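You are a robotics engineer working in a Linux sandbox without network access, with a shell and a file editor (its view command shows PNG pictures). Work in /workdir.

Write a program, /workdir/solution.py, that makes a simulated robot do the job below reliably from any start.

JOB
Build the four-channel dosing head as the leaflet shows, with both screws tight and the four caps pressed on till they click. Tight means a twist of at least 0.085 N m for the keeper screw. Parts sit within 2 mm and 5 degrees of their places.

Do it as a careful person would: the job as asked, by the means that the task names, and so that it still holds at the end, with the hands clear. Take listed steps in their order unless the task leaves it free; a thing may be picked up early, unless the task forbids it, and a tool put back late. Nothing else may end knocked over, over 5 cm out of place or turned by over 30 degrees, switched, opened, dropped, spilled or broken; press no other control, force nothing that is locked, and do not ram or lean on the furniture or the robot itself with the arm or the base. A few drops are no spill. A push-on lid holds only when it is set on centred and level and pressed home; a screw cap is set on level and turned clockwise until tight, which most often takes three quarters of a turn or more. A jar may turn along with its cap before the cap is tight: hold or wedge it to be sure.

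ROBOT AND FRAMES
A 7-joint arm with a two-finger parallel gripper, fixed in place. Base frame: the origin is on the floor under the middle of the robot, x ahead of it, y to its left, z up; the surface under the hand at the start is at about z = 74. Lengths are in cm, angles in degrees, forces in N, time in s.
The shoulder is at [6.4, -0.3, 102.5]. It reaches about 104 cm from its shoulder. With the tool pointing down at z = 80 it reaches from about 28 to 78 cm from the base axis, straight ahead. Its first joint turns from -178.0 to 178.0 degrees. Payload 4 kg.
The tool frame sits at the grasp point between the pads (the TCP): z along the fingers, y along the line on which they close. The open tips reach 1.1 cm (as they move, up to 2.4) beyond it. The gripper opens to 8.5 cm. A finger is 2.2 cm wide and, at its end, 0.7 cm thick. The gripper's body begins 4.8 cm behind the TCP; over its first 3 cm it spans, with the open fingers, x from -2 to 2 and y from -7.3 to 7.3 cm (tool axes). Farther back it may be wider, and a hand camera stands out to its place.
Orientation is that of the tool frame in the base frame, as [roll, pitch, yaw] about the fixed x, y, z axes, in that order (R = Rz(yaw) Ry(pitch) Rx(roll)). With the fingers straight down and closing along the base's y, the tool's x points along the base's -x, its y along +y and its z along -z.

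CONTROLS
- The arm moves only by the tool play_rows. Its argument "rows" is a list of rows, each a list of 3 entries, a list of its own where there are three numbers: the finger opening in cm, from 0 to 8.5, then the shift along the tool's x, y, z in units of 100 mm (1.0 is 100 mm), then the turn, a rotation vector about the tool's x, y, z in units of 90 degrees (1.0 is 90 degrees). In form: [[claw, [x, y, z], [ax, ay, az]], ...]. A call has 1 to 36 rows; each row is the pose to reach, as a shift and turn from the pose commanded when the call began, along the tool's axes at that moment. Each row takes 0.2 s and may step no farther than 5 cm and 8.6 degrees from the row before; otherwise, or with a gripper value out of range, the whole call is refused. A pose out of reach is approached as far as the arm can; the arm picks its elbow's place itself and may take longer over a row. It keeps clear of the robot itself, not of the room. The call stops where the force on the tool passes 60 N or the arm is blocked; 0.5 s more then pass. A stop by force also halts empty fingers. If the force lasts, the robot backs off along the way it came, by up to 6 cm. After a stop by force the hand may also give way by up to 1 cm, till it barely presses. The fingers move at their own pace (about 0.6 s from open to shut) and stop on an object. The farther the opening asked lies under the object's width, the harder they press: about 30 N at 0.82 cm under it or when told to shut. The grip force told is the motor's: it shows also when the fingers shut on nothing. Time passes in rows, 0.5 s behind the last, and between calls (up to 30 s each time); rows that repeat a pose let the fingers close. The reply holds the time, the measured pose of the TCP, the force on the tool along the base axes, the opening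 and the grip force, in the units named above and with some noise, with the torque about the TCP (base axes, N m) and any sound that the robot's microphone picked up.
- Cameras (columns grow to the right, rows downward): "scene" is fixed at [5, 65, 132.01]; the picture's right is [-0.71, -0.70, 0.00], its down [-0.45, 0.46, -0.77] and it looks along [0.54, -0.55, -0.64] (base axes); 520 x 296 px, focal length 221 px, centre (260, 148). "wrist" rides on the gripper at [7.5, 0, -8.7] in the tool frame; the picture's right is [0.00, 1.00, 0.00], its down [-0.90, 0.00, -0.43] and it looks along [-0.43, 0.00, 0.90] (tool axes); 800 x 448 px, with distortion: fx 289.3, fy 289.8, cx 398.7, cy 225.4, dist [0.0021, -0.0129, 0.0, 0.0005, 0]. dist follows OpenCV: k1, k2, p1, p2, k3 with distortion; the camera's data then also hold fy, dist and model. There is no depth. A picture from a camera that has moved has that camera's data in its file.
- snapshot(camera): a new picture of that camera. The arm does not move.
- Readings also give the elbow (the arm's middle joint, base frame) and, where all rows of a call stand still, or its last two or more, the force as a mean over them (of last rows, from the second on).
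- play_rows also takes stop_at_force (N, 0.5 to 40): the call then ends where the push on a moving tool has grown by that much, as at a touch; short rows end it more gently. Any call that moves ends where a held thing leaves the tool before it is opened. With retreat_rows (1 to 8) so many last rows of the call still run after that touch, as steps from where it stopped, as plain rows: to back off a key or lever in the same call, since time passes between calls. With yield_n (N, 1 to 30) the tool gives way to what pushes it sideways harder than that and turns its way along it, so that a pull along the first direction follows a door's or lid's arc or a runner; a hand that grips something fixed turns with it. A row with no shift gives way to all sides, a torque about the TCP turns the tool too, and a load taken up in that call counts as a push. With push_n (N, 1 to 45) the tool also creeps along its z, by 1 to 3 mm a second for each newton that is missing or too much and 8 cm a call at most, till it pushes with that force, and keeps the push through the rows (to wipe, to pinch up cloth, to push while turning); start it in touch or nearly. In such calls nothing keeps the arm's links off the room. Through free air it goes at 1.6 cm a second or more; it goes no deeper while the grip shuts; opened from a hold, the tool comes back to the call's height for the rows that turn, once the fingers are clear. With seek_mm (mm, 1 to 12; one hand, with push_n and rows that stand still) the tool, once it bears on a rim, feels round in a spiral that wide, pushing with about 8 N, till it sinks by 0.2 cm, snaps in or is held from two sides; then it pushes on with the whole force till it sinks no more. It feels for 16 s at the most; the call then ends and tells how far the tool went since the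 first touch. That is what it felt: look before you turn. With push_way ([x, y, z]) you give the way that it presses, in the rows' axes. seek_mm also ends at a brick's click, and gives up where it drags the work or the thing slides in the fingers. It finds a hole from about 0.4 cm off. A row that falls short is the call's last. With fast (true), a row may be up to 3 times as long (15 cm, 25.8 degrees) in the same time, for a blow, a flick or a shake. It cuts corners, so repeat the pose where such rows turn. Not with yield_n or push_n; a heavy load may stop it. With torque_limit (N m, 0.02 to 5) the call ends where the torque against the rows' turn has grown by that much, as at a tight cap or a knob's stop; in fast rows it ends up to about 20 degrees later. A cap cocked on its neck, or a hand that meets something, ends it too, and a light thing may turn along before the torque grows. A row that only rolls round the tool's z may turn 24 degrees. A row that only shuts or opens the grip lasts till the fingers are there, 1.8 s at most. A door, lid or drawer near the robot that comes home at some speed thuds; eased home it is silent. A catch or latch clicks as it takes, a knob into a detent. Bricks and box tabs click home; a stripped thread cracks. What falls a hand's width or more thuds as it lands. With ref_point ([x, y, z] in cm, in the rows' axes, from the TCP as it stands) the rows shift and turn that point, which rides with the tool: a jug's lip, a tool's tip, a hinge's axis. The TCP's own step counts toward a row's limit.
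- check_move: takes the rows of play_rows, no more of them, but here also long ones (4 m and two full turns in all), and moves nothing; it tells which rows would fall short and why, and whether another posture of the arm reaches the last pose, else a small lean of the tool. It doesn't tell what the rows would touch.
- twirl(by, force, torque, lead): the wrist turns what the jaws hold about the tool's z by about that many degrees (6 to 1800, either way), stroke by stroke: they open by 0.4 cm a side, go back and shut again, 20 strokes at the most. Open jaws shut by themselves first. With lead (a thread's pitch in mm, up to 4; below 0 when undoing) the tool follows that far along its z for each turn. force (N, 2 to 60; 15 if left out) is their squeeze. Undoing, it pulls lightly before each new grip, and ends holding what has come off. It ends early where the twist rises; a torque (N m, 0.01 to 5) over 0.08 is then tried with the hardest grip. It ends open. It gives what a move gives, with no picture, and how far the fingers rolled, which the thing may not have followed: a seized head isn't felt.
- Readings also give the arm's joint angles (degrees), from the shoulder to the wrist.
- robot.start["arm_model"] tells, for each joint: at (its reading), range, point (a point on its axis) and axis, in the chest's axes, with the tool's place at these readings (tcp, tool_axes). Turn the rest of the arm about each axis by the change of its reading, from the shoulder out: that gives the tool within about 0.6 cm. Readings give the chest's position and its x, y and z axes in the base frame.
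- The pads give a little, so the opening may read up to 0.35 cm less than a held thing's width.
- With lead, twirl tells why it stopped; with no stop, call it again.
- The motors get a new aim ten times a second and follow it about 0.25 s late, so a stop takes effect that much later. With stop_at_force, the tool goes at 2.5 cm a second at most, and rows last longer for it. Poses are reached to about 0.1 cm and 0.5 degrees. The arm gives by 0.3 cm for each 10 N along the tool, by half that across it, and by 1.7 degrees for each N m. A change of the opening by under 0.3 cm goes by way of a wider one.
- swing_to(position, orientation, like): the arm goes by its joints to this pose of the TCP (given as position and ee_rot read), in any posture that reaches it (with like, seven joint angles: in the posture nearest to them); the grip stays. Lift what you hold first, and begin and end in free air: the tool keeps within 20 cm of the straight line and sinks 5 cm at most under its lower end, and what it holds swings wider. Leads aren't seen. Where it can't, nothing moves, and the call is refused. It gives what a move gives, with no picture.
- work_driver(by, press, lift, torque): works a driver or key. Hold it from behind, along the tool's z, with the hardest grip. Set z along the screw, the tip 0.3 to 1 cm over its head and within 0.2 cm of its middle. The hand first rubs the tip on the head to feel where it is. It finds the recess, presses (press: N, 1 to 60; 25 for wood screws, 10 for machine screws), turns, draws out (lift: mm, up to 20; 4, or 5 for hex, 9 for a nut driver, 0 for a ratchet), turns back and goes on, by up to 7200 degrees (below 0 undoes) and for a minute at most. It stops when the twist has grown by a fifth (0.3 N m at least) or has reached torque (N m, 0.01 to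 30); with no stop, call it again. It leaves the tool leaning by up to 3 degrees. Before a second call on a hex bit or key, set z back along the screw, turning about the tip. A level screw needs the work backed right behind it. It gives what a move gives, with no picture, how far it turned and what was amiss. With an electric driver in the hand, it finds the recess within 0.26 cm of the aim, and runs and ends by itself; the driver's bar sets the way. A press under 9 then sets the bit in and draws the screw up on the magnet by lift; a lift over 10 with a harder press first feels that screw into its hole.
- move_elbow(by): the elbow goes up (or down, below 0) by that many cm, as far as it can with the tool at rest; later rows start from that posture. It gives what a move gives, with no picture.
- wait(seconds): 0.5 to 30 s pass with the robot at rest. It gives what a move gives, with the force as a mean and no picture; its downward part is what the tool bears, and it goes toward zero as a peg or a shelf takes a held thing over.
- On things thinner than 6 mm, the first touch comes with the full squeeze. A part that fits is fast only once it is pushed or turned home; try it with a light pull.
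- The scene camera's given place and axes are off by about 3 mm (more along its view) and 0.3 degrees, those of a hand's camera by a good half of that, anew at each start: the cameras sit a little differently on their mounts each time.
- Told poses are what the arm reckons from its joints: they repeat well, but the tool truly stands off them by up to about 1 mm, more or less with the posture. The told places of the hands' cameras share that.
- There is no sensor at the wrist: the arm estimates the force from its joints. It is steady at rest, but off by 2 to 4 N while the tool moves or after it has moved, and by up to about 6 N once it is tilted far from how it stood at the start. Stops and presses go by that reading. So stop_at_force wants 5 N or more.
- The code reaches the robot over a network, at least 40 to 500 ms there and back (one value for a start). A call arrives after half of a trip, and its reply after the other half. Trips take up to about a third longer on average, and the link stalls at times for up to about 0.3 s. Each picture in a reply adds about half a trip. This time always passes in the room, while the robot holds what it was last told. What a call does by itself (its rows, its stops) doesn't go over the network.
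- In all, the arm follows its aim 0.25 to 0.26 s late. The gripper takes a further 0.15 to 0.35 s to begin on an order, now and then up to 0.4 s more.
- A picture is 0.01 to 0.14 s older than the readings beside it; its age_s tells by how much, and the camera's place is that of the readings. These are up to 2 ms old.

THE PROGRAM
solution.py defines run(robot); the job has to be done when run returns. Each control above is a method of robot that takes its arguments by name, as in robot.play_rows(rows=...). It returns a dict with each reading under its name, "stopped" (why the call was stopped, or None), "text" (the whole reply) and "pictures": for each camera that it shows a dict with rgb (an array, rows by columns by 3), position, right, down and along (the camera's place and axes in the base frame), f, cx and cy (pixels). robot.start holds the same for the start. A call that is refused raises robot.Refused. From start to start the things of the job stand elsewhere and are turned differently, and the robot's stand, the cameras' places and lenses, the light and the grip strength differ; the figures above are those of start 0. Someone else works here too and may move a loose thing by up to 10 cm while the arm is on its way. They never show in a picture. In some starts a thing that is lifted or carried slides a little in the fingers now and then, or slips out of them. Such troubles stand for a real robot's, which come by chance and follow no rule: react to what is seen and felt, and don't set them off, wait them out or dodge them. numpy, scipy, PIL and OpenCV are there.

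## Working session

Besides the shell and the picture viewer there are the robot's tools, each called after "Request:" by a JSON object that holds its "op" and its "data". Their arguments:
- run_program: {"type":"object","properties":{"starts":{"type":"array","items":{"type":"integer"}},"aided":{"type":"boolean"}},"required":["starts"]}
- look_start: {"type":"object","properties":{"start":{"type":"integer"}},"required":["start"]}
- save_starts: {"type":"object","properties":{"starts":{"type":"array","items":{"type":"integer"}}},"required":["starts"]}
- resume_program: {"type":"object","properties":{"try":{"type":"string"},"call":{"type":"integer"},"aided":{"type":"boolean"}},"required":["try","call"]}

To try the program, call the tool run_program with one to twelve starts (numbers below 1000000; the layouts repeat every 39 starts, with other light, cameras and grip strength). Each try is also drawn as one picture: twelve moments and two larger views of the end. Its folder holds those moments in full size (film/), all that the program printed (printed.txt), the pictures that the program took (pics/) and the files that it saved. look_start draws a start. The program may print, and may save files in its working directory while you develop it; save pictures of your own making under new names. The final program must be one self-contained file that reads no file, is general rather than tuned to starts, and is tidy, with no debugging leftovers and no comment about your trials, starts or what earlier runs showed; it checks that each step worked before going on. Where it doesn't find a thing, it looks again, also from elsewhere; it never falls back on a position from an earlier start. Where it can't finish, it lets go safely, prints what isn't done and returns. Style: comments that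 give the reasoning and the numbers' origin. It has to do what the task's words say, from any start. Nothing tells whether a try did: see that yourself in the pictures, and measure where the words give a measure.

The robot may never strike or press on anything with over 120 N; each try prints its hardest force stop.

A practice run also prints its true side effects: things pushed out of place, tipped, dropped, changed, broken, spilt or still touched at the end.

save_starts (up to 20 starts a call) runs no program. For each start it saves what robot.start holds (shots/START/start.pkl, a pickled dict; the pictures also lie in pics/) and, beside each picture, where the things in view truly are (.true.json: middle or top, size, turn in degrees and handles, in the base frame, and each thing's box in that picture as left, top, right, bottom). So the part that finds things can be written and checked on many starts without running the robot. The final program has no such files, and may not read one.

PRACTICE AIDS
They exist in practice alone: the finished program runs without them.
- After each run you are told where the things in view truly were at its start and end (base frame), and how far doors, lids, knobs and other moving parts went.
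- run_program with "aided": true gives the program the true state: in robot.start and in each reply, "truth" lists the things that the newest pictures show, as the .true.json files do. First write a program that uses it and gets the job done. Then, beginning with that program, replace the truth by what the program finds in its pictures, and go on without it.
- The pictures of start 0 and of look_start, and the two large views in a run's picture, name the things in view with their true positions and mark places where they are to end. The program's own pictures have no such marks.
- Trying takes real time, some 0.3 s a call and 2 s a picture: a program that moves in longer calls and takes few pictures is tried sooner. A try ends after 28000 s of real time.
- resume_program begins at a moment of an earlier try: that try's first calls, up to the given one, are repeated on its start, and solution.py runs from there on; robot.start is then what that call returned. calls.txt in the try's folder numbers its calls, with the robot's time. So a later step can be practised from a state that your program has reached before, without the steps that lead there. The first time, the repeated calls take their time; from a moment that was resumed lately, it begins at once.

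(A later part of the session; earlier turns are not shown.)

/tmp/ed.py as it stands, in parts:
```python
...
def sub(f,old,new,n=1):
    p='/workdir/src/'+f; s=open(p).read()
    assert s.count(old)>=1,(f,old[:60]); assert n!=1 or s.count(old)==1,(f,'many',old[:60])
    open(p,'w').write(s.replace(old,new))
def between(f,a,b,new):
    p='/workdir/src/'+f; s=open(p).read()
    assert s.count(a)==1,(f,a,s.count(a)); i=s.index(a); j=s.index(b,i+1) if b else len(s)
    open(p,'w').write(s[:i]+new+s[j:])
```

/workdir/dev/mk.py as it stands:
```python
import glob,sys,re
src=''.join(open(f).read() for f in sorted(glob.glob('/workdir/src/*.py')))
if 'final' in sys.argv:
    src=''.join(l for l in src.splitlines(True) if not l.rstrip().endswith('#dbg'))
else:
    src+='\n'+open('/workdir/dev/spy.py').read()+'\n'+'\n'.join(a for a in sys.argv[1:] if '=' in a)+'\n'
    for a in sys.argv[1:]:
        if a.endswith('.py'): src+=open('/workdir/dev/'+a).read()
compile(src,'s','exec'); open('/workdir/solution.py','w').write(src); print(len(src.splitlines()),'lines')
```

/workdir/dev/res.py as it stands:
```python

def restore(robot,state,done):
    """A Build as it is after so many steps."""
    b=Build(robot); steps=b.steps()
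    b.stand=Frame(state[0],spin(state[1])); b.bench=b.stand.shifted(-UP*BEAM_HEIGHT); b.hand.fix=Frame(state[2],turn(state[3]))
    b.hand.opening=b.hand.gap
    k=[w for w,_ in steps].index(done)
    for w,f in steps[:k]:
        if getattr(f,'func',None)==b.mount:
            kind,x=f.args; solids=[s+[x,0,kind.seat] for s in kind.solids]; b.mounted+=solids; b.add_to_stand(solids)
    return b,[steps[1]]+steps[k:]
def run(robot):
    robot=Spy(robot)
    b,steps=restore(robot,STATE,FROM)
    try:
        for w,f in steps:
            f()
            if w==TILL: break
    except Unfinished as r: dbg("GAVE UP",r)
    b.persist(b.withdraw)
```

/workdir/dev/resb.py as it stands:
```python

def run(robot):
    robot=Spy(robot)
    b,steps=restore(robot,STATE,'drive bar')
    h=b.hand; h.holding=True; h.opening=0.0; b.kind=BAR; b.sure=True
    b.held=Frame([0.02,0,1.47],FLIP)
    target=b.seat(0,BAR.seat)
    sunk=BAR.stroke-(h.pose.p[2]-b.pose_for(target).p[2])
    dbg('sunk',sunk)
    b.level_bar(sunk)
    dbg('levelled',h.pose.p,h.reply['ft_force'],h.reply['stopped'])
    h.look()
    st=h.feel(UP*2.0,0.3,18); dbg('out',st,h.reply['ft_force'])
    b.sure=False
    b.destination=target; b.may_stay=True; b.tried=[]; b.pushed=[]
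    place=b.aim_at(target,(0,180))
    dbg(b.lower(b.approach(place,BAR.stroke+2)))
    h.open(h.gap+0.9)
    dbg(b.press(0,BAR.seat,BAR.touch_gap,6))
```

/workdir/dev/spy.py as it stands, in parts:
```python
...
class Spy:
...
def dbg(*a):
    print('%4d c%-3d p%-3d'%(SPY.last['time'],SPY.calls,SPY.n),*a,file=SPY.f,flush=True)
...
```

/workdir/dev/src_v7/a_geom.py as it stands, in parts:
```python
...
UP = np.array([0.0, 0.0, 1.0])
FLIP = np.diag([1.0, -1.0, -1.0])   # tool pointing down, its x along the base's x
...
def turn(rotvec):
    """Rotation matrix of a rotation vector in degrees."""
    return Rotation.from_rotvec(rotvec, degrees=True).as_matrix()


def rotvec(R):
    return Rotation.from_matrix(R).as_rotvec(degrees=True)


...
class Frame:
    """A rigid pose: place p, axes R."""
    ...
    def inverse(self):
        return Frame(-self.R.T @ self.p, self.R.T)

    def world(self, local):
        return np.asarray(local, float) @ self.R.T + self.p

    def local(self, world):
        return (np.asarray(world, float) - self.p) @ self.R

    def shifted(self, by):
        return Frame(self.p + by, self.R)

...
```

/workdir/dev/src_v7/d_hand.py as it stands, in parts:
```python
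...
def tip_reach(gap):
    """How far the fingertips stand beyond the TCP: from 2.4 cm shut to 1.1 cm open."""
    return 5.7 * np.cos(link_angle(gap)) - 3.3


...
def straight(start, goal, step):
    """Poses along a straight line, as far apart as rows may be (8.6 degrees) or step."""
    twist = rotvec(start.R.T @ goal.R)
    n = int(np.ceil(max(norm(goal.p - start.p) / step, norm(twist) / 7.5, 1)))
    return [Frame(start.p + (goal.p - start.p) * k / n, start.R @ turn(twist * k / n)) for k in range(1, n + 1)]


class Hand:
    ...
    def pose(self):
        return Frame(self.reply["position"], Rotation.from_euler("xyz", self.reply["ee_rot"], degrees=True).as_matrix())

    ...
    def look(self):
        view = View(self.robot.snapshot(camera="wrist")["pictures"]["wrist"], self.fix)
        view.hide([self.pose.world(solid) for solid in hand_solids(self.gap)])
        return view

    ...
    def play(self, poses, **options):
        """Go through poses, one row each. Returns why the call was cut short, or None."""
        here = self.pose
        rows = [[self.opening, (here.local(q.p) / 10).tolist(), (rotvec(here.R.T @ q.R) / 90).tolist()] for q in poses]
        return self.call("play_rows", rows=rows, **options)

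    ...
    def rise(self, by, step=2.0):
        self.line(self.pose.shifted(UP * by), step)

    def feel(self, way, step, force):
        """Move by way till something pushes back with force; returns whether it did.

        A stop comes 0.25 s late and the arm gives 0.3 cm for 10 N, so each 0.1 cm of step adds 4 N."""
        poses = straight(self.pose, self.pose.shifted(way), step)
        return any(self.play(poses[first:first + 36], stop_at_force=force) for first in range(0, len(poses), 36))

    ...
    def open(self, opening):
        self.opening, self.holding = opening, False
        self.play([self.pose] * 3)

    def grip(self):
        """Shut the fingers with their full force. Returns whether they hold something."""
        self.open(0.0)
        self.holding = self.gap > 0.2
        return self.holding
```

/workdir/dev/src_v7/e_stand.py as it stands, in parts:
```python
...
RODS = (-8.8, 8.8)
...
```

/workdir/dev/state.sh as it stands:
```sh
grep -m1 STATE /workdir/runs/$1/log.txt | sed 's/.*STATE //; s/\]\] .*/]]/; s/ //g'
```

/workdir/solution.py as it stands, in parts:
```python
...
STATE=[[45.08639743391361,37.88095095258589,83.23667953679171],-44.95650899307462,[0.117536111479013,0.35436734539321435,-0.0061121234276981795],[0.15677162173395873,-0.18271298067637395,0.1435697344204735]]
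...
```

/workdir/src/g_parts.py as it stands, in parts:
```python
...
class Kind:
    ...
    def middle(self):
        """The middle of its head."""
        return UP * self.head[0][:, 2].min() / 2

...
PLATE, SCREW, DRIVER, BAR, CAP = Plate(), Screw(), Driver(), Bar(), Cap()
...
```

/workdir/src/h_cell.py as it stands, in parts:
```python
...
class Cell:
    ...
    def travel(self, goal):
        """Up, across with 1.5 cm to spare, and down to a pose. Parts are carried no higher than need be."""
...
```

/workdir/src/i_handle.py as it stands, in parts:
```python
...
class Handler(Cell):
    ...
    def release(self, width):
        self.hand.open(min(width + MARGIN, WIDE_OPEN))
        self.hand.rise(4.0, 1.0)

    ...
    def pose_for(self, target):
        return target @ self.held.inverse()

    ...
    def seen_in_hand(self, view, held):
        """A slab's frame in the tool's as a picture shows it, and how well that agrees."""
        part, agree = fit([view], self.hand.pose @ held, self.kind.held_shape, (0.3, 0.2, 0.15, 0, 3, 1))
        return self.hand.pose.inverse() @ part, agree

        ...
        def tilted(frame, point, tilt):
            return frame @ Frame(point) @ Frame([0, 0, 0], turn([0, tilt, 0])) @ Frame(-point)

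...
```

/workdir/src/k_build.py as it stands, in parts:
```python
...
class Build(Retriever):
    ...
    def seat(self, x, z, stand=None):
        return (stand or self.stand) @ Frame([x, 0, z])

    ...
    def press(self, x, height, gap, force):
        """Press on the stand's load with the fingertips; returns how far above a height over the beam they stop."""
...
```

```bash
cd /workdir; cat runs/033_start121/log.txt | cut -c1-260; ls runs/033_start121/pics; tail -8 runs/033_start121/calls.txt | cut -c1-250
```

```text
1988 c0   p0   sunk 1.1366795367917177
1988 c1   p1   level 0.0 [(0.74, array([ 0.  , -6.02,  0.05])), (0.72, array([-0.  , -6.25,  0.04])), (0.32, array([-0.08,  4.04, -1.16]))]
1991 c2   p1   levelled [44.82 37.76 90.97] [0.4, 1.1, 0.0] None
1993 c4   p2   out True [-0.8, 2.0, -10.2]
1993 c4   p2   yaw 0 0.11
1995 c5   p2      > play_rows stopped in row 4: the held thing left the tool; the commanded pose is now the measured one
588_wrist.json
588_wrist.png
590_wrist.json
590_wrist.png
529 1986.7 s play_rows
530 1988.4 s play_rows
531 1989.7 s snapshot
532 1991.3 s play_rows
533 1991.4 s snapshot
534 1993.7 s play_rows
535 1995.1 s play_rows
536 1996.7 s wait
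```

```bash
cd /workdir; cat > /tmp/e3.py <<'EOF'
exec(open('/tmp/ed.py').read())
between('i_handle.py','''        tilt = max((0.0, -most, most), key=lambda tilt: self.seen''','''        self.held = tilted(self.held, pinch, tilt)''','''        fits = [self.seen_in_hand(view, tilted(self.held, pinch, tilt)) for tilt in (0.0, -most, most)]
        shown = rotvec(self.held.R.T @ max(fits, key=lambda pair: pair[1])[0].R)[1]
        tilt = min((0.0, -most, most), key=lambda tilt: abs(tilt - shown))
        dbg("level", tilt, shown)  #dbg
''')
EOF
python /tmp/e3.py; python dev/mk.py res.py resb.py "STATE=$(sh dev/state.sh 032_start121)"
```

```text
2444 lines
```

Request:
{"op": "resume_program", "data": {"try": "032_start121", "call": 530}}

```text
start 121: the program crashed; ended at 1997 s after 5 calls; force stops 0; side effects: none; picture: runs/034_start121/film.png
truly, at the start (base frame, cm): wide syringe barrel middle [37.9, 57.8, 78.2], turned -66.0 degrees; wide plunger middle [69.9, 21.5, 78.6], turned -42.0 degrees; narrow syringe barrel middle [34.8, 64.7, 78.2], turned -66.0 degrees; narrow plunger middle [64.3, 26.6, 78.6], turned -42.0 degrees; narrow syringe barrel middle [36.4, 61.2, 78.2], turned -66.0 degrees; narrow plunger middle [67.1, 24.0, 78.6], turned -42.0 degrees; wide syringe barrel middle [39.4, 54.3, 78.2], turned -66.0 degrees; wide plunger middle [72.7, 18.9, 78.6], turned -42.0 degrees; keeper plate middle [20.4, 43.9, 74.3], turned -78.0 degrees; drive bar middle [41.4, 25.8, 75.7], turned -53.0 degrees; retaining cap middle [71.5, 6.1, 74.7], turned 126.0 degrees; retaining cap middle [73.4, 35.9, 74.7], turned 79.0 degrees; retaining cap middle [53.8, 5.9, 74.7], turned -173.0 degrees; retaining cap middle [61.8, 43.3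, 74.7], turned -144.0 degrees; keeper screw middle [60.0, 37.2, 75.0], turned -106.0 degrees; green hex driver middle [62.7, 13.5, 79.7], turned 55.0 degrees
truly, at the end (base frame, cm): keeper plate middle [44.8, 37.9, 83.8], turned 134.0 degrees; drive bar middle [44.6, 37.7, 88.9], turned -47.0 degrees; retaining cap middle [73.4, 35.9, 74.7], turned 79.0 degrees; retaining cap middle [61.8, 43.3, 74.7], turned -144.0 degrees; head stand middle [44.8, 37.8, 81.8], turned -46.0 degrees; plate rest middle [41.5, 25.8, 74.6], turned -53.0 degrees; barrel holder middle [37.1, 59.5, 76.5], turned -67.0 degrees; plate rest middle [27.9, 52.7, 74.6], turned -45.0 degrees; green hex driver middle [63.0, 13.6, 79.7], turned -125.0 degrees; plunger holder middle [68.5, 22.7, 75.9], turned -42.0 degrees; screw holder middle [59.8, 15.8, 75.7], turned -35.0 degrees; leaflet middle [74.3, 55.0, 87.3], turned -44.0 degrees
Traceback (most recent call last):
  File "solution.py", line 2438, in run
    st=h.feel(UP*2.0,0.3,18); dbg('out',st,h.reply['ft_force'])
  File "solution.py", line 684, in feel
    return any(self.play(poses[first:first + 36], stop_at_force=force) for first in range(0, len(poses), 36))
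  File "solution.py", line 684, in <genexpr>
    return any(self.play(poses[first:first + 36], stop_at_force=force) for first in range(0, len(poses), 36))
               ~~~~~~~~~^^^^^^^^^^^^^^^^^^^^^^^^^^^^^^^^^^^^^^^^^^^^^^
  File "solution.py", line 663, in play
    return self.call("play_rows", rows=rows, **options)
           ~~~~~~~~~^^^^^^^^^^^^^^^^^^^^^^^^^^^^^^^^^^^
  File "solution.py", line 606, in call
    raise Trouble("the part slipped out of the fingers")
<run_path>.Trouble: the part slipped out of the fingers
```

```bash
cd /workdir; cat runs/034_start121/log.txt | cut -c1-260
```

```text
1988 c0   p0   sunk 1.1366795367917177
1988 c1   p1   level -7.421524339859052 -6.031864339523019
1993 c2   p1   levelled [44.89 37.65 91.73] [1.4, 0.6, -12.0] None
1995 c4   p2      > play_rows stopped in row 7: the held thing left the tool; the commanded pose is now the measured one
```

```bash
cd /workdir; ls runs/034_start121/pics runs/034_start121/film | head -30; python - <<'EOF'
import cv2,glob,numpy as np
f=sorted(glob.glob('runs/034_start121/pics/*.png'))
im=[cv2.imread(x)[0:330,200:600] for x in f]
cv2.imwrite('v/a.png',cv2.resize(np.hstack(im),None,fx=1.6,fy=1.6,interpolation=cv2.INTER_CUBIC))
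EOF
```

```text
runs/034_start121/film:
00_1987s.png
01_1987s.png
02_1987s.png
03_1987s.png
04_1987s.png
05_1987s.png
06_1997s.png
07_1997s.png
08_1997s.png
09_1997s.png
10_1997s.png
11_1997s.png

runs/034_start121/pics:
589_wrist.json
589_wrist.png
591_wrist.json
591_wrist.png
```

View /workdir/v/a.png

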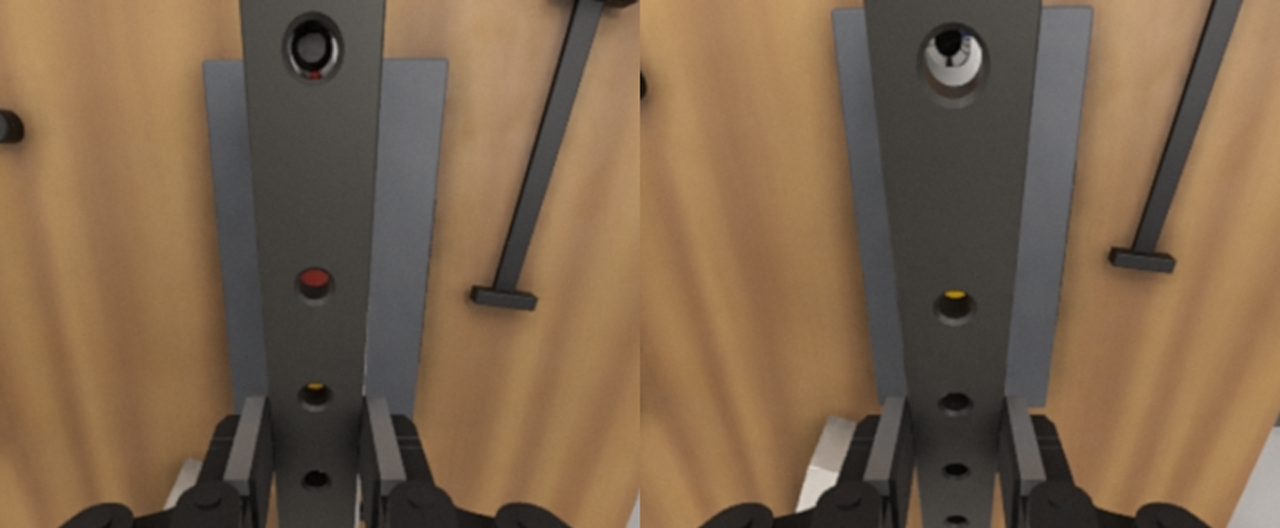

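```bash
cd /workdir; for s in 027_start104 027_start106 027_start108 028_start113 032_start126 032_start127 032_start130; do grep -A14 '== mount drive bar' runs/$s/log.txt | grep -E ' down | seek |first touch' | sed 's/.*first touch: //; s/ \/ stopped.*//; s/^ *[0-9]* c[0-9]* *p[0-9]* *//' | tr '\n' ';'; echo; done; cat > dev/resb.py <<'EOF'

def run(robot):
    robot=Spy(robot)
    b,steps=restore(robot,STATE,'drive bar')
    h=b.hand; h.holding=True; h.opening=0.0; b.kind=BAR; b.sure=True
    b.held=Frame([0.02,0,1.47],FLIP)
    target=b.seat(0,BAR.seat)
    def short(w):
        s=h.pose.p[2]-b.pose_for(target).p[2]; dbg(w,round(s,2),h.reply['ft_force'],h.reply['torque'],b.stand.local(h.pose.p)); return s
    s=short('start')
    for f in (10,10):
        h.feel(-UP*(s+.3),0.08,f); s=short('push')
        if s<1: return
    for k in range(3):
        h.play(straight(h.pose,h.pose.shifted(h.pose.R[:,0]*0.15),0.05),push_n=12); s=short('shift')
        if s<2: break
    h.feel(-UP*(s+.3),0.12,7); short('down')
EOF
python dev/mk.py res.py resb.py "STATE=$(sh dev/state.sh 032_start121)"
```

```text
down 3.5 True 0;[-0.19, -0.16, -3.46];seek 0.04;down 0.04 False;
down 3.34 True 0;[0.0, -0.04, -3.28];seek 0.01;down 0.01 True;
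down 3.3 True 0;[-0.03, -0.06, -3.11];seek 0.05;down 0.04 False;
down 2.21 True 0;[-0.04, -0.04, 0.0];seek 0.02;down 0.02 False;
down 3.34 True 0;[-0.1, -0.08, -3.33];seek -0.01;down -0.01 False;
down 3.29 True 0;[-0.02, -0.02, -3.28];seek 0.01;down -0.0 False;
down 3.29 True 0;[0.12, -0.01, -3.28];seek -0.04;down -0.04 False;
2442 lines
```

Request:
{"op": "resume_program", "data": {"try": "032_start121", "call": 530}}

```text
start 121: the program ran to its end; ended at 2000 s after 6 calls; force stops 0; side effects: head bar is still touched; picture: runs/035_start121/film.png
truly, at the start (base frame, cm): wide syringe barrel middle [37.9, 57.8, 78.2], turned -66.0 degrees; wide plunger middle [69.9, 21.5, 78.6], turned -42.0 degrees; narrow syringe barrel middle [34.8, 64.7, 78.2], turned -66.0 degrees; narrow plunger middle [64.3, 26.6, 78.6], turned -42.0 degrees; narrow syringe barrel middle [36.4, 61.2, 78.2], turned -66.0 degrees; narrow plunger middle [67.1, 24.0, 78.6], turned -42.0 degrees; wide syringe barrel middle [39.4, 54.3, 78.2], turned -66.0 degrees; wide plunger middle [72.7, 18.9, 78.6], turned -42.0 degrees; keeper plate middle [20.4, 43.9, 74.3], turned -78.0 degrees; drive bar middle [41.4, 25.8, 75.7], turned -53.0 degrees; retaining cap middle [71.5, 6.1, 74.7], turned 126.0 degrees; retaining cap middle [73.4, 35.9, 74.7], turned 79.0 degrees; retaining cap middle [53.8, 5.9, 74.7], turned -173.0 degrees; retaining cap middle [61.8, 43.3, 74.7], turned -144.0 degrees; keeper screw middle [60.0, 37.2, 75.0], turned -106.0 degrees; green hex driver middle [62.7, 13.5, 79.7], turned 55.0 degrees
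truly, at the end (base frame, cm): keeper plate middle [44.8, 37.9, 83.8], turned 134.0 degrees; drive bar middle [44.8, 37.9, 88.8], turned -46.0 degrees; retaining cap middle [73.4, 35.9, 74.7], turned 79.0 degrees; retaining cap middle [61.8, 43.3, 74.7], turned -144.0 degrees; head stand middle [44.8, 37.8, 81.8], turned -46.0 degrees; plate rest middle [41.5, 25.8, 74.6], turned -53.0 degrees; barrel holder middle [37.1, 59.5, 76.5], turned -67.0 degrees; plate rest middle [27.9, 52.7, 74.6], turned -45.0 degrees; green hex driver middle [63.0, 13.6, 79.7], turned -125.0 degrees; screw holder middle [59.8, 15.8, 75.7], turned -35.0 degrees; plunger holder middle [68.5, 22.7, 75.9], turned -42.0 degrees; leaflet middle [74.3, 55.0, 87.3], turned -44.0 degrees
```

```bash
cd /workdir; cat runs/035_start121/log.txt | cut -c1-200
```

```text
1988 c0   p0   start 2.36 [0.7, 1.2, 0.2] [-0.38, -0.04, 0.07] [-0.1  -0.27  7.73]
1992 c1   p0   push 2.35 [-0.1, 1.9, -0.9] [-0.36, -0.06, -0.01] [-0.11 -0.28  7.72]
1994 c2   p0   push 2.34 [2.3, 1.3, -0.4] [-0.22, 0.27, 0.02] [-0.11 -0.28  7.71]
1996 c3   p0   shift 2.32 [-1.4, -1.1, 11.2] [-0.47, 0.35, 0.0] [-0.11 -0.25  7.69]
1997 c4   p0   shift 2.31 [-2.0, 1.6, 11.1] [-0.53, 0.44, -0.08] [-0.11 -0.25  7.68]
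1998 c5   p0   shift 2.29 [-3.6, 2.2, 12.8] [-0.28, 0.24, -0.11] [-0.11 -0.25  7.66]
2000 c6   p0   down 2.29 [-0.8, -0.3, 0.0] [-0.16, -0.1, 0.0] [-0.12 -0.26  7.66]
```

```bash
cd /workdir; cat > /tmp/e4.py <<'EOF'
exec(open('/tmp/ed.py').read())
between('i_handle.py','''        if kind is BAR:
            self.level_bar''','''    def seen_in_hand''','''        if kind is BAR and self.ease_bar(kind.stroke - short()):
            return True
        hand.rise(kind.stroke + 1.5 - short(), 0.5)
        self.sure = False
        return False

''')
between('i_handle.py','''    def level_bar''','''    def inspect_driver''','''    def ease_bar(self, sunk):
        """A bar that has gone onto one rod only swings in the fingers and wedges, so that it can be neither pushed nor
        pulled by its middle. It is lifted by its low end till the other drops on. Returns whether it was like that."""
        hand, view, most = self.hand, self.hand.look(), np.degrees(np.arcsin(sunk / RODS[1]))
        pinch = Frame(self.held.local([0, 0, tip_reach(BAR.width) - BAR.depth / 2]))
        swung = {tilt: self.held @ pinch @ Frame([0, 0, 0], turn([0, tilt, 0])) @ pinch.inverse() for tilt in (0.0, -most, most)}
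        seen = max((self.seen_in_hand(view, held) for held in swung.values()), key=lambda pair: pair[1])[0]
        tilt = min(swung, key=lambda tilt: abs(tilt - rotvec(self.held.R.T @ seen.R)[1]))
        dbg("ease", tilt, rotvec(self.held.R.T @ seen.R))  #dbg
        if abs(tilt) < 3:
            return False
        low_end = (hand.pose @ swung[tilt]).world([np.sign(tilt) * RODS[1], 0, 0])
        grasp = hand.pose.shifted(low_end - (hand.pose @ self.held).world([pinch.p[0], 0, 0]))
        self.release(BAR.width)
        self.travel(grasp.shifted(UP * 4))
        hand.feel(-UP * 4, 0.2, 7)
        dbg("at low end", hand.pose.p - grasp.p, self.stand.local(hand.pose.p))  #dbg
        if hand.grip():
            hand.feel(UP * 1.4 * sunk, 0.08, 18)
        dbg("eased", hand.pose.p - grasp.p, hand.gap, hand.reply["ft_force"], hand.reply["stopped"])  #dbg
        hand.look()  #dbg
        return True

''')
EOF
python /tmp/e4.py; cat > dev/resb.py <<'EOF'

def run(robot):
    robot=Spy(robot)
    b,steps=restore(robot,STATE,'drive bar')
    h=b.hand; h.holding=True; h.opening=0.0; b.kind=BAR; b.sure=True
    b.held=Frame([0.02,0,1.47],FLIP)
    target=b.seat(0,BAR.seat)
    dbg(b.ease_bar(BAR.stroke-(h.pose.p[2]-b.pose_for(target).p[2])))
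    h.open(h.gap+0.9)
    h.look()
    dbg(b.press(0,BAR.seat,BAR.touch_gap,6))
EOF
python dev/mk.py res.py resb.py "STATE=$(sh dev/state.sh 032_start121)"
```

```text
2442 lines
```

Request:
{"op": "resume_program", "data": {"try": "032_start121", "call": 530}}

```text
start 121: the program ran to its end; ended at 2021 s after 14 calls; force stops 0; side effects: none; picture: runs/036_start121/film.png
truly, at the start (base frame, cm): wide syringe barrel middle [37.9, 57.8, 78.2], turned -66.0 degrees; wide plunger middle [69.9, 21.5, 78.6], turned -42.0 degrees; narrow syringe barrel middle [34.8, 64.7, 78.2], turned -66.0 degrees; narrow plunger middle [64.3, 26.6, 78.6], turned -42.0 degrees; narrow syringe barrel middle [36.4, 61.2, 78.2], turned -66.0 degrees; narrow plunger middle [67.1, 24.0, 78.6], turned -42.0 degrees; wide syringe barrel middle [39.4, 54.3, 78.2], turned -66.0 degrees; wide plunger middle [72.7, 18.9, 78.6], turned -42.0 degrees; keeper plate middle [20.4, 43.9, 74.3], turned -78.0 degrees; drive bar middle [41.4, 25.8, 75.7], turned -53.0 degrees; retaining cap middle [71.5, 6.1, 74.7], turned 126.0 degrees; retaining cap middle [73.4, 35.9, 74.7], turned 79.0 degrees; retaining cap middle [53.8, 5.9, 74.7], turned -173.0 degrees; retaining cap middle [61.8, 43.3, 74.7], turned -144.0 degrees; keeper screw middle [60.0, 37.2, 75.0], turned -106.0 degrees; green hex driver middle [62.7, 13.5, 79.7], turned 55.0 degrees
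truly, at the end (base frame, cm): wide plunger middle [41.7, 41.0, 83.8], turned -2.0 degrees; narrow plunger middle [43.8, 38.9, 83.8], turned -79.0 degrees; narrow plunger middle [45.9, 36.7, 83.8], turned 65.0 degrees; wide plunger middle [48.0, 34.6, 83.8], turned -27.0 degrees; keeper plate middle [44.8, 37.9, 83.8], turned 134.0 degrees; drive bar middle [44.8, 37.8, 86.6], turned -46.0 degrees; retaining cap middle [73.4, 35.9, 74.7], turned 79.0 degrees; retaining cap middle [61.8, 43.3, 74.7], turned -144.0 degrees; head stand middle [44.8, 37.8, 81.8], turned -46.0 degrees; plate rest middle [41.5, 25.8, 74.6], turned -53.0 degrees; barrel holder middle [37.1, 59.5, 76.5], turned -67.0 degrees; plate rest middle [27.9, 52.7, 74.6], turned -45.0 degrees; green hex driver middle [63.0, 13.6, 79.7], turned -125.0 degrees; screw holder middle [59.8, 15.8, 75.7], turned -35.0 degrees; plunger holder middle [68.5, 22.7, 75.9], turned -42.0 degrees; leaflet middle [74.3, 55.0, 87.3], turned -44.0 degrees
```

```bash
cd /workdir; cat runs/036_start121/log.txt | cut -c1-200
```

```text
1988 c1   p1   ease -7.421524339859052 [ 0.   -5.88  0.09]
2000 c5   p1   at low end [ 0.02 -0.03  0.02] [-8.84 -0.16  6.61]
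2006 c7   p1   eased [ 0.   -0.03  1.52] 2.39 [-0.6, -0.4, -1.4] None
2006 c8   p2   True
2019 c13  p3   pressed -0.01 [1.1, 0.2, 1.6] False 
2021 c14  p3   -0.005784005975280504
```

```bash
cd /workdir; cat > /tmp/e5.py <<'EOF'
exec(open('/tmp/ed.py').read())
sub('i_handle.py','''        hand.look()  #dbg
        return True
''','''        return True
''')
EOF
python /tmp/e5.py; python dev/mk.py
```

```text
2410 lines
```

Request:
{"op": "run_program", "data": {"starts": [131,132,133,134,135,136,137,138]}}

```text
start 131: the program ran to its end; ended at 1945 s after 590 calls; force stops 0; side effects: none; picture: runs/037_start131/film.png
truly, at the start (base frame, cm): wide syringe barrel middle [56.6, 15.7, 78.2], turned -97.0 degrees; wide plunger middle [56.5, -34.6, 78.6], turned -103.0 degrees; narrow syringe barrel middle [57.5, 23.3, 78.2], turned -97.0 degrees; narrow plunger middle [58.2, -27.2, 78.6], turned -103.0 degrees; narrow syringe barrel middle [57.0, 19.5, 78.2], turned -97.0 degrees; narrow plunger middle [57.3, -30.9, 78.6], turned -103.0 degrees; wide syringe barrel middle [56.1, 12.0, 78.2], turned -97.0 degrees; wide plunger middle [55.6, -38.3, 78.6], turned -103.0 degrees; keeper plate middle [35.5, 29.9, 74.3], turned -98.0 degrees; drive bar middle [38.4, 3.7, 75.7], turned -86.0 degrees; retaining cap middle [58.0, -14.0, 74.7], turned 112.0 degrees; retaining cap middle [36.8, -28.6, 74.7], turned -88.0 degrees; retaining cap middle [38.4, -16.3, 74.7], turned -40.0 degrees; retaining cap middle [32.8, -20.9, 74.7], turned 114.0 degrees; keeper screw middle [33.2, -17.0, 75.0], turned -168.0 degrees; keeper screw middle [59.7, -4.1, 75.0], turned 34.0 degrees
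truly, at the end (base frame, cm): keeper plate middle [48.5, -5.0, 83.8], turned 90.0 degrees; drive bar middle [48.6, -5.0, 86.6], turned 90.0 degrees; retaining cap middle [48.6, -3.5, 87.9], turned 62.0 degrees; retaining cap middle [48.6, -0.5, 87.9], turned -159.0 degrees; retaining cap middle [48.7, -9.5, 87.9], turned 72.0 degrees; retaining cap middle [48.6, -6.5, 87.9], turned 163.0 degrees; head stand middle [48.6, -5.0, 81.8], turned -90.0 degrees; green hex driver middle [45.7, -34.3, 79.7], turned 15.0 degrees; plate rest middle [38.4, 3.7, 74.6], turned -86.0 degrees; screw holder middle [44.7, -30.4, 75.7], turned -76.0 degrees; plunger holder middle [56.9, -32.7, 75.9], turned -103.0 degrees; leaflet middle [76.7, 5.5, 87.3], turned -98.0 degrees; barrel holder middle [56.8, 17.6, 76.5], turned -97.0 degrees; plate rest middle [47.0, 17.5, 74.6], turned -90.0 degrees
Trying again: the part slipped out of the fingers

start 132: the program ran to its end; ended at 1852 s after 475 calls; force stops 0; side effects: none; picture: runs/037_start132/film.png
truly, at the start (base frame, cm): wide syringe barrel middle [30.7, 56.7, 78.2], turned -61.0 degrees; wide plunger middle [66.0, 18.3, 78.6], turned -52.0 degrees; narrow syringe barrel middle [27.0, 63.4, 78.2], turned -61.0 degrees; narrow plunger middle [61.2, 24.2, 78.6], turned -52.0 degrees; narrow syringe barrel middle [28.8, 60.0, 78.2], turned -61.0 degrees; narrow plunger middle [63.6, 21.3, 78.6], turned -52.0 degrees; wide syringe barrel middle [32.5, 53.4, 78.2], turned -61.0 degrees; wide plunger middle [68.3, 15.3, 78.6], turned -52.0 degrees; keeper plate middle [16.0, 44.4, 74.6], turned -13.0 degrees; drive bar middle [37.2, 23.3, 75.7], turned -50.0 degrees; retaining cap middle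 [27.8, 33.1, 74.7], turned -106.0 degrees; retaining cap middle [54.0, 34.1, 74.7], turned -121.0 degrees; retaining cap middle [71.7, 35.3, 74.7], turned 9.0 degrees; retaining cap middle [59.1, 30.8, 74.7], turned 152.0 degrees; keeper screw middle [50.1, 37.6, 75.0], turned -132.0 degrees; keeper screw middle [53.6, 39.3, 75.0], turned 36.0 degrees
truly, at the end (base frame, cm): keeper plate middle [41.4, 34.2, 83.8], turned 135.0 degrees; drive bar middle [41.4, 34.3, 86.6], turned -45.0 degrees; retaining cap middle [40.3, 35.3, 87.9], turned -81.0 degrees; retaining cap middle [38.2, 37.4, 87.9], turned -45.0 degrees; retaining cap middle [44.7, 31.1, 87.9], turned -47.0 degrees; retaining cap middle [42.5, 33.2, 87.9], turned 48.0 degrees; head stand middle [41.4, 34.3, 81.8], turned -45.0 degrees; plate rest middle [37.2, 23.3, 74.6], turned -50.0 degrees; plunger holder middle [64.8, 19.8, 75.9], turned -51.0 degrees; screw holder middle [52.1, 10.2, 75.7], turned -59.0 degrees; plate rest middle [22.1, 42.6, 74.6], turned -72.0 degrees; leaflet middle [58.7, 61.7, 87.3], turned -44.0 degrees; barrel holder middle [29.8, 58.4, 76.5], turned -61.0 degrees

start 133: the program ran to its end; ended at 2149 s after 553 calls; force stops 0; side effects: none; picture: runs/037_start133/film.png
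truly, at the start (base frame, cm): wide syringe barrel middle [30.8, 68.2, 78.2], turned -58.0 degrees; wide plunger middle [66.5, 32.3, 78.6], turned -50.0 degrees; narrow syringe barrel middle [26.8, 74.6, 78.2], turned -58.0 degrees; narrow plunger middle [61.7, 38.2, 78.6], turned -50.0 degrees; narrow syringe barrel middle [28.8, 71.4, 78.2], turned -58.0 degrees; narrow plunger middle [64.1, 35.3, 78.6], turned -50.0 degrees; wide syringe barrel middle [32.8, 64.9, 78.2], turned -58.0 degrees; wide plunger middle [69.0, 29.4, 78.6], turned -50.0 degrees; keeper plate middle [20.1, 57.8, 75.0], turned -61.0 degrees; drive bar middle [33.7, 38.7, 75.7], turned -29.0 degrees; retaining cap middle [55.1, 33.9, 74.7], turned -157.0 degrees; retaining cap middle [59.7, 7.0, 74.7], turned -36.0 degrees; retaining cap middle [42.3, 27.8, 74.7], turned -13.0 degrees; keeper screw middle [45.6, 18.1, 75.0], turned -52.0 degrees; green hex driver middle [59.3, 20.1, 79.7], turned 51.0 degrees; screw holder middle [56.3, 22.7, 75.7], turned -39.0 degrees
truly, at the end (base frame, cm): keeper plate middle [44.9, 44.9, 83.8], turned -45.0 degrees; drive bar middle [44.9, 44.9, 86.6], turned 135.0 degrees; retaining cap middle [46.0, 43.9, 87.9], turned 127.0 degrees; retaining cap middle [41.8, 48.2, 87.9], turned -22.0 degrees; retaining cap middle [48.2, 41.8, 87.9], turned -75.0 degrees; retaining cap middle [43.9, 46.0, 87.9], turned 67.0 degrees; head stand middle [44.9, 44.9, 81.8], turned -45.0 degrees; green hex driver middle [59.4, 20.2, 79.7], turned 51.0 degrees; plate rest middle [33.8, 38.8, 74.6], turned -29.0 degrees; plunger holder middle [65.3, 33.8, 75.9], turned -50.0 degrees; leaflet middle [68.3, 61.8, 87.3], turned -45.0 degrees; screw holder middle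 [56.3, 22.7, 75.7], turned -39.0 degrees; plate rest middle [23.8, 59.8, 74.6], turned -35.0 degrees; barrel holder middle [29.8, 69.8, 76.5], turned -58.0 degrees

start 134: the program ran to its end; ended at 10397 s after 2872 calls; force stops 0; side effects: none; picture: runs/037_start134/film.png
truly, at the start (base frame, cm): wide syringe barrel middle [32.7, 57.5, 78.2], turned -25.0 degrees; wide plunger middle [67.9, 20.6, 78.6], turned -77.0 degrees; narrow syringe barrel middle [25.9, 60.7, 78.2], turned -25.0 degrees; narrow plunger middle [66.2, 28.0, 78.6], turned -77.0 degrees; narrow syringe barrel middle [29.3, 59.1, 78.2], turned -25.0 degrees; narrow plunger middle [67.1, 24.3, 78.6], turned -77.0 degrees; wide syringe barrel middle [36.2, 55.9, 78.2], turned -25.0 degrees; wide plunger middle [68.8, 16.9, 78.6], turned -77.0 degrees; keeper plate middle [19.4, 38.0, 74.3], turned 12.0 degrees; drive bar middle [33.1, 23.2, 75.7], turned -62.0 degrees; retaining cap middle [56.2, 7.3, 74.7], turned -16.0 degrees; retaining cap middle [53.1, 44.6, 74.7], turned 79.0 degrees; retaining cap middle [41.6, 13.3, 74.7], turned 64.0 degrees; keeper screw middle [57.8, 43.9, 75.0], turned -143.0 degrees; head stand middle [41.4, 34.3, 81.8], turned -45.0 degrees; plate rest middle [24.4, 49.1, 74.6], turned -45.0 degrees
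truly, at the end (base frame, cm): wide syringe barrel middle [44.6, 31.1, 81.0], turned -116.0 degrees; wide plunger middle [69.1, 19.1, 78.6], turned -86.0 degrees; narrow syringe barrel middle [40.3, 35.3, 81.0], turned -55.0 degrees; narrow plunger middle [68.5, 26.7, 78.6], turned -85.0 degrees; narrow syringe barrel middle [42.5, 33.2, 81.0], turned 160.0 degrees; narrow plunger middle [68.9, 22.9, 78.6], turned -85.0 degrees; wide syringe barrel middle [38.2, 37.4, 81.0], turned -65.0 degrees; wide plunger middle [69.5, 15.3, 78.6], turned -86.0 degrees; keeper plate middle [41.4, 34.3, 83.8], turned -44.0 degrees; drive bar middle [33.1, 23.2, 75.7], turned -62.0 degrees; retaining cap middle [56.2, 7.3, 74.7], turned -16.0 degrees; retaining cap middle [53.1, 44.6, 74.7], turned 79.0 degrees; retaining cap middle [63.1, 13.8, 74.7], turned -94.0 degrees; retaining cap middle [41.6, 13.3, 74.7], turned 64.0 degrees; keeper screw middle [36.5, 39.1, 84.2], turned 169.0 degrees; keeper screw middle [46.3, 29.4, 83.9], turned 112.0 degrees
Trying again: the part slipped out of the fingers
Trying again: the fingers do not get down beside the hex driver
Stopped because no hex driver can be found that the hand could take. Not done: tightening, plunger 1, plunger 2, plunger 3, plunger 4, drive bar, cap 1, cap 2, cap 3, cap 4.
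Trying again: the hex driver could not be set right
Trying again: the hex driver could not be set right
Trying again: the driver does not stay in the fingers
Trying again: the hex driver could not be set right
Trying again: the hex driver could not be set right
Trying again: the fingers do not get down beside the hex driver
Trying again: the hex driver could not be set right
Trying again: the hex driver could not be set right
Trying again: the hex driver could not be set right
Could not tidy up, because the hex driver could not be set right.

start 135: the program ran to its end; ended at 2083 s after 520 calls; force stops 0; side effects: none; picture: runs/037_start135/film.png
truly, at the start (base frame, cm): wide syringe barrel middle [68.2, 28.3, 78.2], turned -93.0 degrees; wide plunger middle [66.9, -20.0, 78.6], turned -89.0 degrees; narrow syringe barrel middle [68.6, 35.9, 78.2], turned -93.0 degrees; narrow plunger middle [66.7, -12.4, 78.6], turned -89.0 degrees; narrow syringe barrel middle [68.4, 32.1, 78.2], turned -93.0 degrees; narrow plunger middle [66.8, -16.2, 78.6], turned -89.0 degrees; wide syringe barrel middle [68.0, 24.6, 78.2], turned -93.0 degrees; keeper plate middle [51.0, 38.4, 74.3], turned -6.0 degrees; drive bar middle [45.1, 6.7, 75.7], turned -88.0 degrees; retaining cap middle [39.8, -4.6, 74.7], turned 42.0 degrees; retaining cap middle [56.1, -26.3, 74.7], turned -165.0 degrees; retaining cap middle [69.6, 4.9, 74.7], turned -98.0 degrees; retaining cap middle [49.0, -31.4, 74.7], turned -65.0 degrees; keeper screw middle [76.9, -15.6, 75.0], turned -100.0 degrees; keeper screw middle [68.2, -0.5, 75.0], turned -142.0 degrees; green hex driver middle [51.4, -20.6, 79.7], turned 8.0 degrees
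truly, at the end (base frame, cm): keeper plate middle [58.6, 5.0, 83.8], turned 90.0 degrees; drive bar middle [58.6, 5.0, 86.6], turned -90.0 degrees; retaining cap middle [58.6, 9.5, 87.9], turned 127.0 degrees; retaining cap middle [58.6, 6.6, 87.9], turned -61.0 degrees; retaining cap middle [58.6, 3.5, 87.9], turned -28.0 degrees; retaining cap middle [58.6, 0.5, 87.9], turned 45.0 degrees; head stand middle [58.6, 5.0, 81.8], turned -90.0 degrees; green hex driver middle [51.5, -20.6, 79.7], turned 8.0 degrees; plate rest middle [45.1, 6.7, 74.6], turned -88.0 degrees; plunger holder middle [66.8, -18.1, 75.9], turned -89.0 degrees; screw holder middle [51.1, -16.6, 75.7], turned -82.0 degrees; leaflet middle [89.4, 8.5, 87.3], turned -88.0 degrees; plate rest middle [57.0, 27.5, 74.6], turned -90.0 degrees; barrel holder middle [68.3, 30.2, 76.5], turned -93.0 degrees

start 136: the program ran to its end; ended at 2081 s after 531 calls; force stops 0; side effects: none; picture: runs/037_start136/film.png
truly, at the start (base frame, cm): wide syringe barrel middle [50.8, 40.1, 78.2], turned -52.0 degrees; wide plunger middle [75.3, 11.7, 78.6], turned -47.0 degrees; narrow syringe barrel middle [46.1, 46.1, 78.2], turned -52.0 degrees; narrow plunger middle [70.1, 17.2, 78.6], turned -47.0 degrees; narrow syringe barrel middle [48.4, 43.1, 78.2], turned -52.0 degrees; narrow plunger middle [72.7, 14.4, 78.6], turned -47.0 degrees; wide syringe barrel middle [53.1, 37.1, 78.2], turned -52.0 degrees; wide plunger middle [77.9, 8.9, 78.6], turned -47.0 degrees; keeper plate middle [42.1, 55.4, 74.3], turned -140.0 degrees; drive bar middle [43.9, 11.8, 75.7], turned -44.0 degrees; retaining cap middle [61.3, -7.2, 74.7], turned 104.0 degrees; retaining cap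 middle [58.5, 0.2, 74.7], turned 13.0 degrees; keeper screw middle [66.9, -2.4, 75.0], turned 29.0 degrees; keeper screw middle [65.7, -9.9, 75.0], turned 139.0 degrees; head stand middle [52.0, 23.7, 81.8], turned -45.0 degrees; barrel holder middle [49.6, 41.6, 76.5], turned -52.0 degrees
truly, at the end (base frame, cm): keeper plate middle [52.0, 23.8, 83.8], turned 135.0 degrees; drive bar middle [52.0, 23.7, 86.6], turned -45.0 degrees; retaining cap middle [51.0, 24.8, 87.9], turned 89.0 degrees; retaining cap middle [53.2, 22.7, 87.9], turned -92.0 degrees; retaining cap middle [48.9, 26.9, 87.9], turned -159.0 degrees; retaining cap middle [55.3, 20.6, 87.9], turned -33.0 degrees; head stand middle [52.0, 23.7, 81.8], turned -45.0 degrees; green hex driver middle [65.7, 3.8, 79.7], turned 47.0 degrees; plate rest middle [43.9, 11.8, 74.6], turned -44.0 degrees; screw holder middle [62.9, 6.6, 75.7], turned -43.0 degrees; plunger holder middle [74.0, 13.0, 75.9], turned -47.0 degrees; barrel holder middle [49.6, 41.6, 76.5], turned -52.0 degrees; leaflet middle [72.0, 47.7, 87.3], turned -54.0 degrees; plate rest middle [35.0, 38.5, 74.6], turned -45.0 degrees

start 137: the program ran to its end; ended at 2073 s after 518 calls; force stops 0; side effects: none; picture: runs/037_start137/film.png
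truly, at the start (base frame, cm): wide plunger middle [59.5, 4.0, 78.6], turned -86.0 degrees; narrow plunger middle [58.9, 11.6, 78.6], turned -86.0 degrees; narrow syringe barrel middle [60.7, 53.1, 78.2], turned -99.0 degrees; narrow plunger middle [59.2, 7.8, 78.6], turned -86.0 degrees; wide syringe barrel middle [59.5, 45.6, 78.2], turned -99.0 degrees; wide plunger middle [59.7, 0.2, 78.6], turned -86.0 degrees; keeper plate middle [44.2, 48.1, 75.1], turned -25.0 degrees; drive bar middle [35.7, 25.7, 75.7], turned -94.0 degrees; retaining cap middle [33.8, -6.7, 74.7], turned 24.0 degrees; retaining cap middle [59.3, -10.3, 74.7], turned 34.0 degrees; keeper screw middle [58.2, 19.6, 75.0], turned -31.0 degrees; keeper screw middle [72.1, 8.2, 75.0], turned 40.0 degrees; green hex driver middle [35.0, 1.4, 79.7], turned -6.0 degrees; plunger holder middle [59.3, 5.9, 75.9], turned -86.0 degrees; screw holder middle [35.6, 5.3, 75.7], turned -96.0 degrees
truly, at the end (base frame, cm): keeper plate middle [48.4, 25.1, 83.8], turned 89.0 degrees; drive bar middle [48.5, 25.1, 86.6], turned -90.0 degrees; retaining cap middle [48.5, 29.5, 87.9], turned -31.0 degrees; retaining cap middle [48.5, 23.6, 87.9], turned 114.0 degrees; retaining cap middle [48.5, 20.6, 87.9], turned 27.0 degrees; retaining cap middle [48.5, 26.6, 87.9], turned 47.0 degrees; head stand middle [48.5, 25.0, 81.8], turned -90.0 degrees; green hex driver middle [35.2, 1.3, 79.7], turned -7.0 degrees; plate rest middle [35.6, 25.7, 74.6], turned -94.0 degrees; plunger holder middle [59.3, 5.9, 75.9], turned -86.0 degrees; screw holder middle [35.7, 5.4, 75.7], turned -96.0 degrees; leaflet middle [80.0, 33.2, 87.3], turned -91.0 degrees; plate rest middle [47.7, 51.2, 74.6], turned -73.0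 degrees; barrel holder middle [60.3, 51.3, 76.5], turned -99.0 degrees

start 138: the program ran to its end; ended at 2155 s after 530 calls; force stops 0; side effects: none; picture: runs/037_start138/film.png
truly, at the start (base frame, cm): wide syringe barrel middle [62.3, 21.6, 78.2], turned -79.0 degrees; wide plunger middle [55.9, -26.0, 78.6], turned -96.0 degrees; narrow syringe barrel middle [60.9, 29.1, 78.2], turned -79.0 degrees; narrow plunger middle [56.7, -18.5, 78.6], turned -96.0 degrees; narrow syringe barrel middle [61.6, 25.4, 78.2], turned -79.0 degrees; narrow plunger middle [56.3, -22.2, 78.6], turned -96.0 degrees; wide syringe barrel middle [63.1, 17.9, 78.2], turned -79.0 degrees; wide plunger middle [55.5, -29.8, 78.6], turned -96.0 degrees; keeper plate middle [33.1, 22.0, 74.3], turned -89.0 degrees; drive bar middle [37.0, 1.2, 75.7], turned -80.0 degrees; retaining cap middle [31.1, 6.3, 74.7], turned -104.0 degrees; retaining cap middle [48.3, -24.7, 74.7], turned -83.0 degrees; retaining cap middle [73.4, -25.9, 74.7], turned 167.0 degrees; keeper screw middle [57.5, -7.2, 75.0], turned -41.0 degrees; green hex driver middle [41.1, -22.7, 79.7], turned 0.0 degrees; screw holder middle [41.2, -18.7, 75.7], turned -90.0 degrees
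truly, at the end (base frame, cm): keeper plate middle [48.4, 0.0, 83.8], turned 89.0 degrees; drive bar middle [48.5, 0.0, 86.6], turned 90.0 degrees; retaining cap middle [48.5, 1.5, 87.9], turned -153.0 degrees; retaining cap middle [48.5, -4.5, 87.9], turned -148.0 degrees; retaining cap middle [48.5, 4.5, 87.9], turned 132.0 degrees; retaining cap middle [48.5, -1.4, 87.9], turned 86.0 degrees; head stand middle [48.5, 0.0, 81.8], turned -90.0 degrees; green hex driver middle [41.3, -22.8, 79.7], turned 0.0 degrees; plate rest middle [37.0, 1.2, 74.6], turned -80.0 degrees; screw holder middle [41.2, -18.7, 75.7], turned -89.0 degrees; plunger holder middle [56.1, -24.1, 75.9], turned -96.0 degrees; leaflet middle [79.2, 2.8, 87.3], turned -93.0 degrees; plate rest middle [47.0, 22.5, 74.6], turned -90.0 degrees; barrel holder middle [62.0, 23.5, 76.5], turned -79.0 degrees
```

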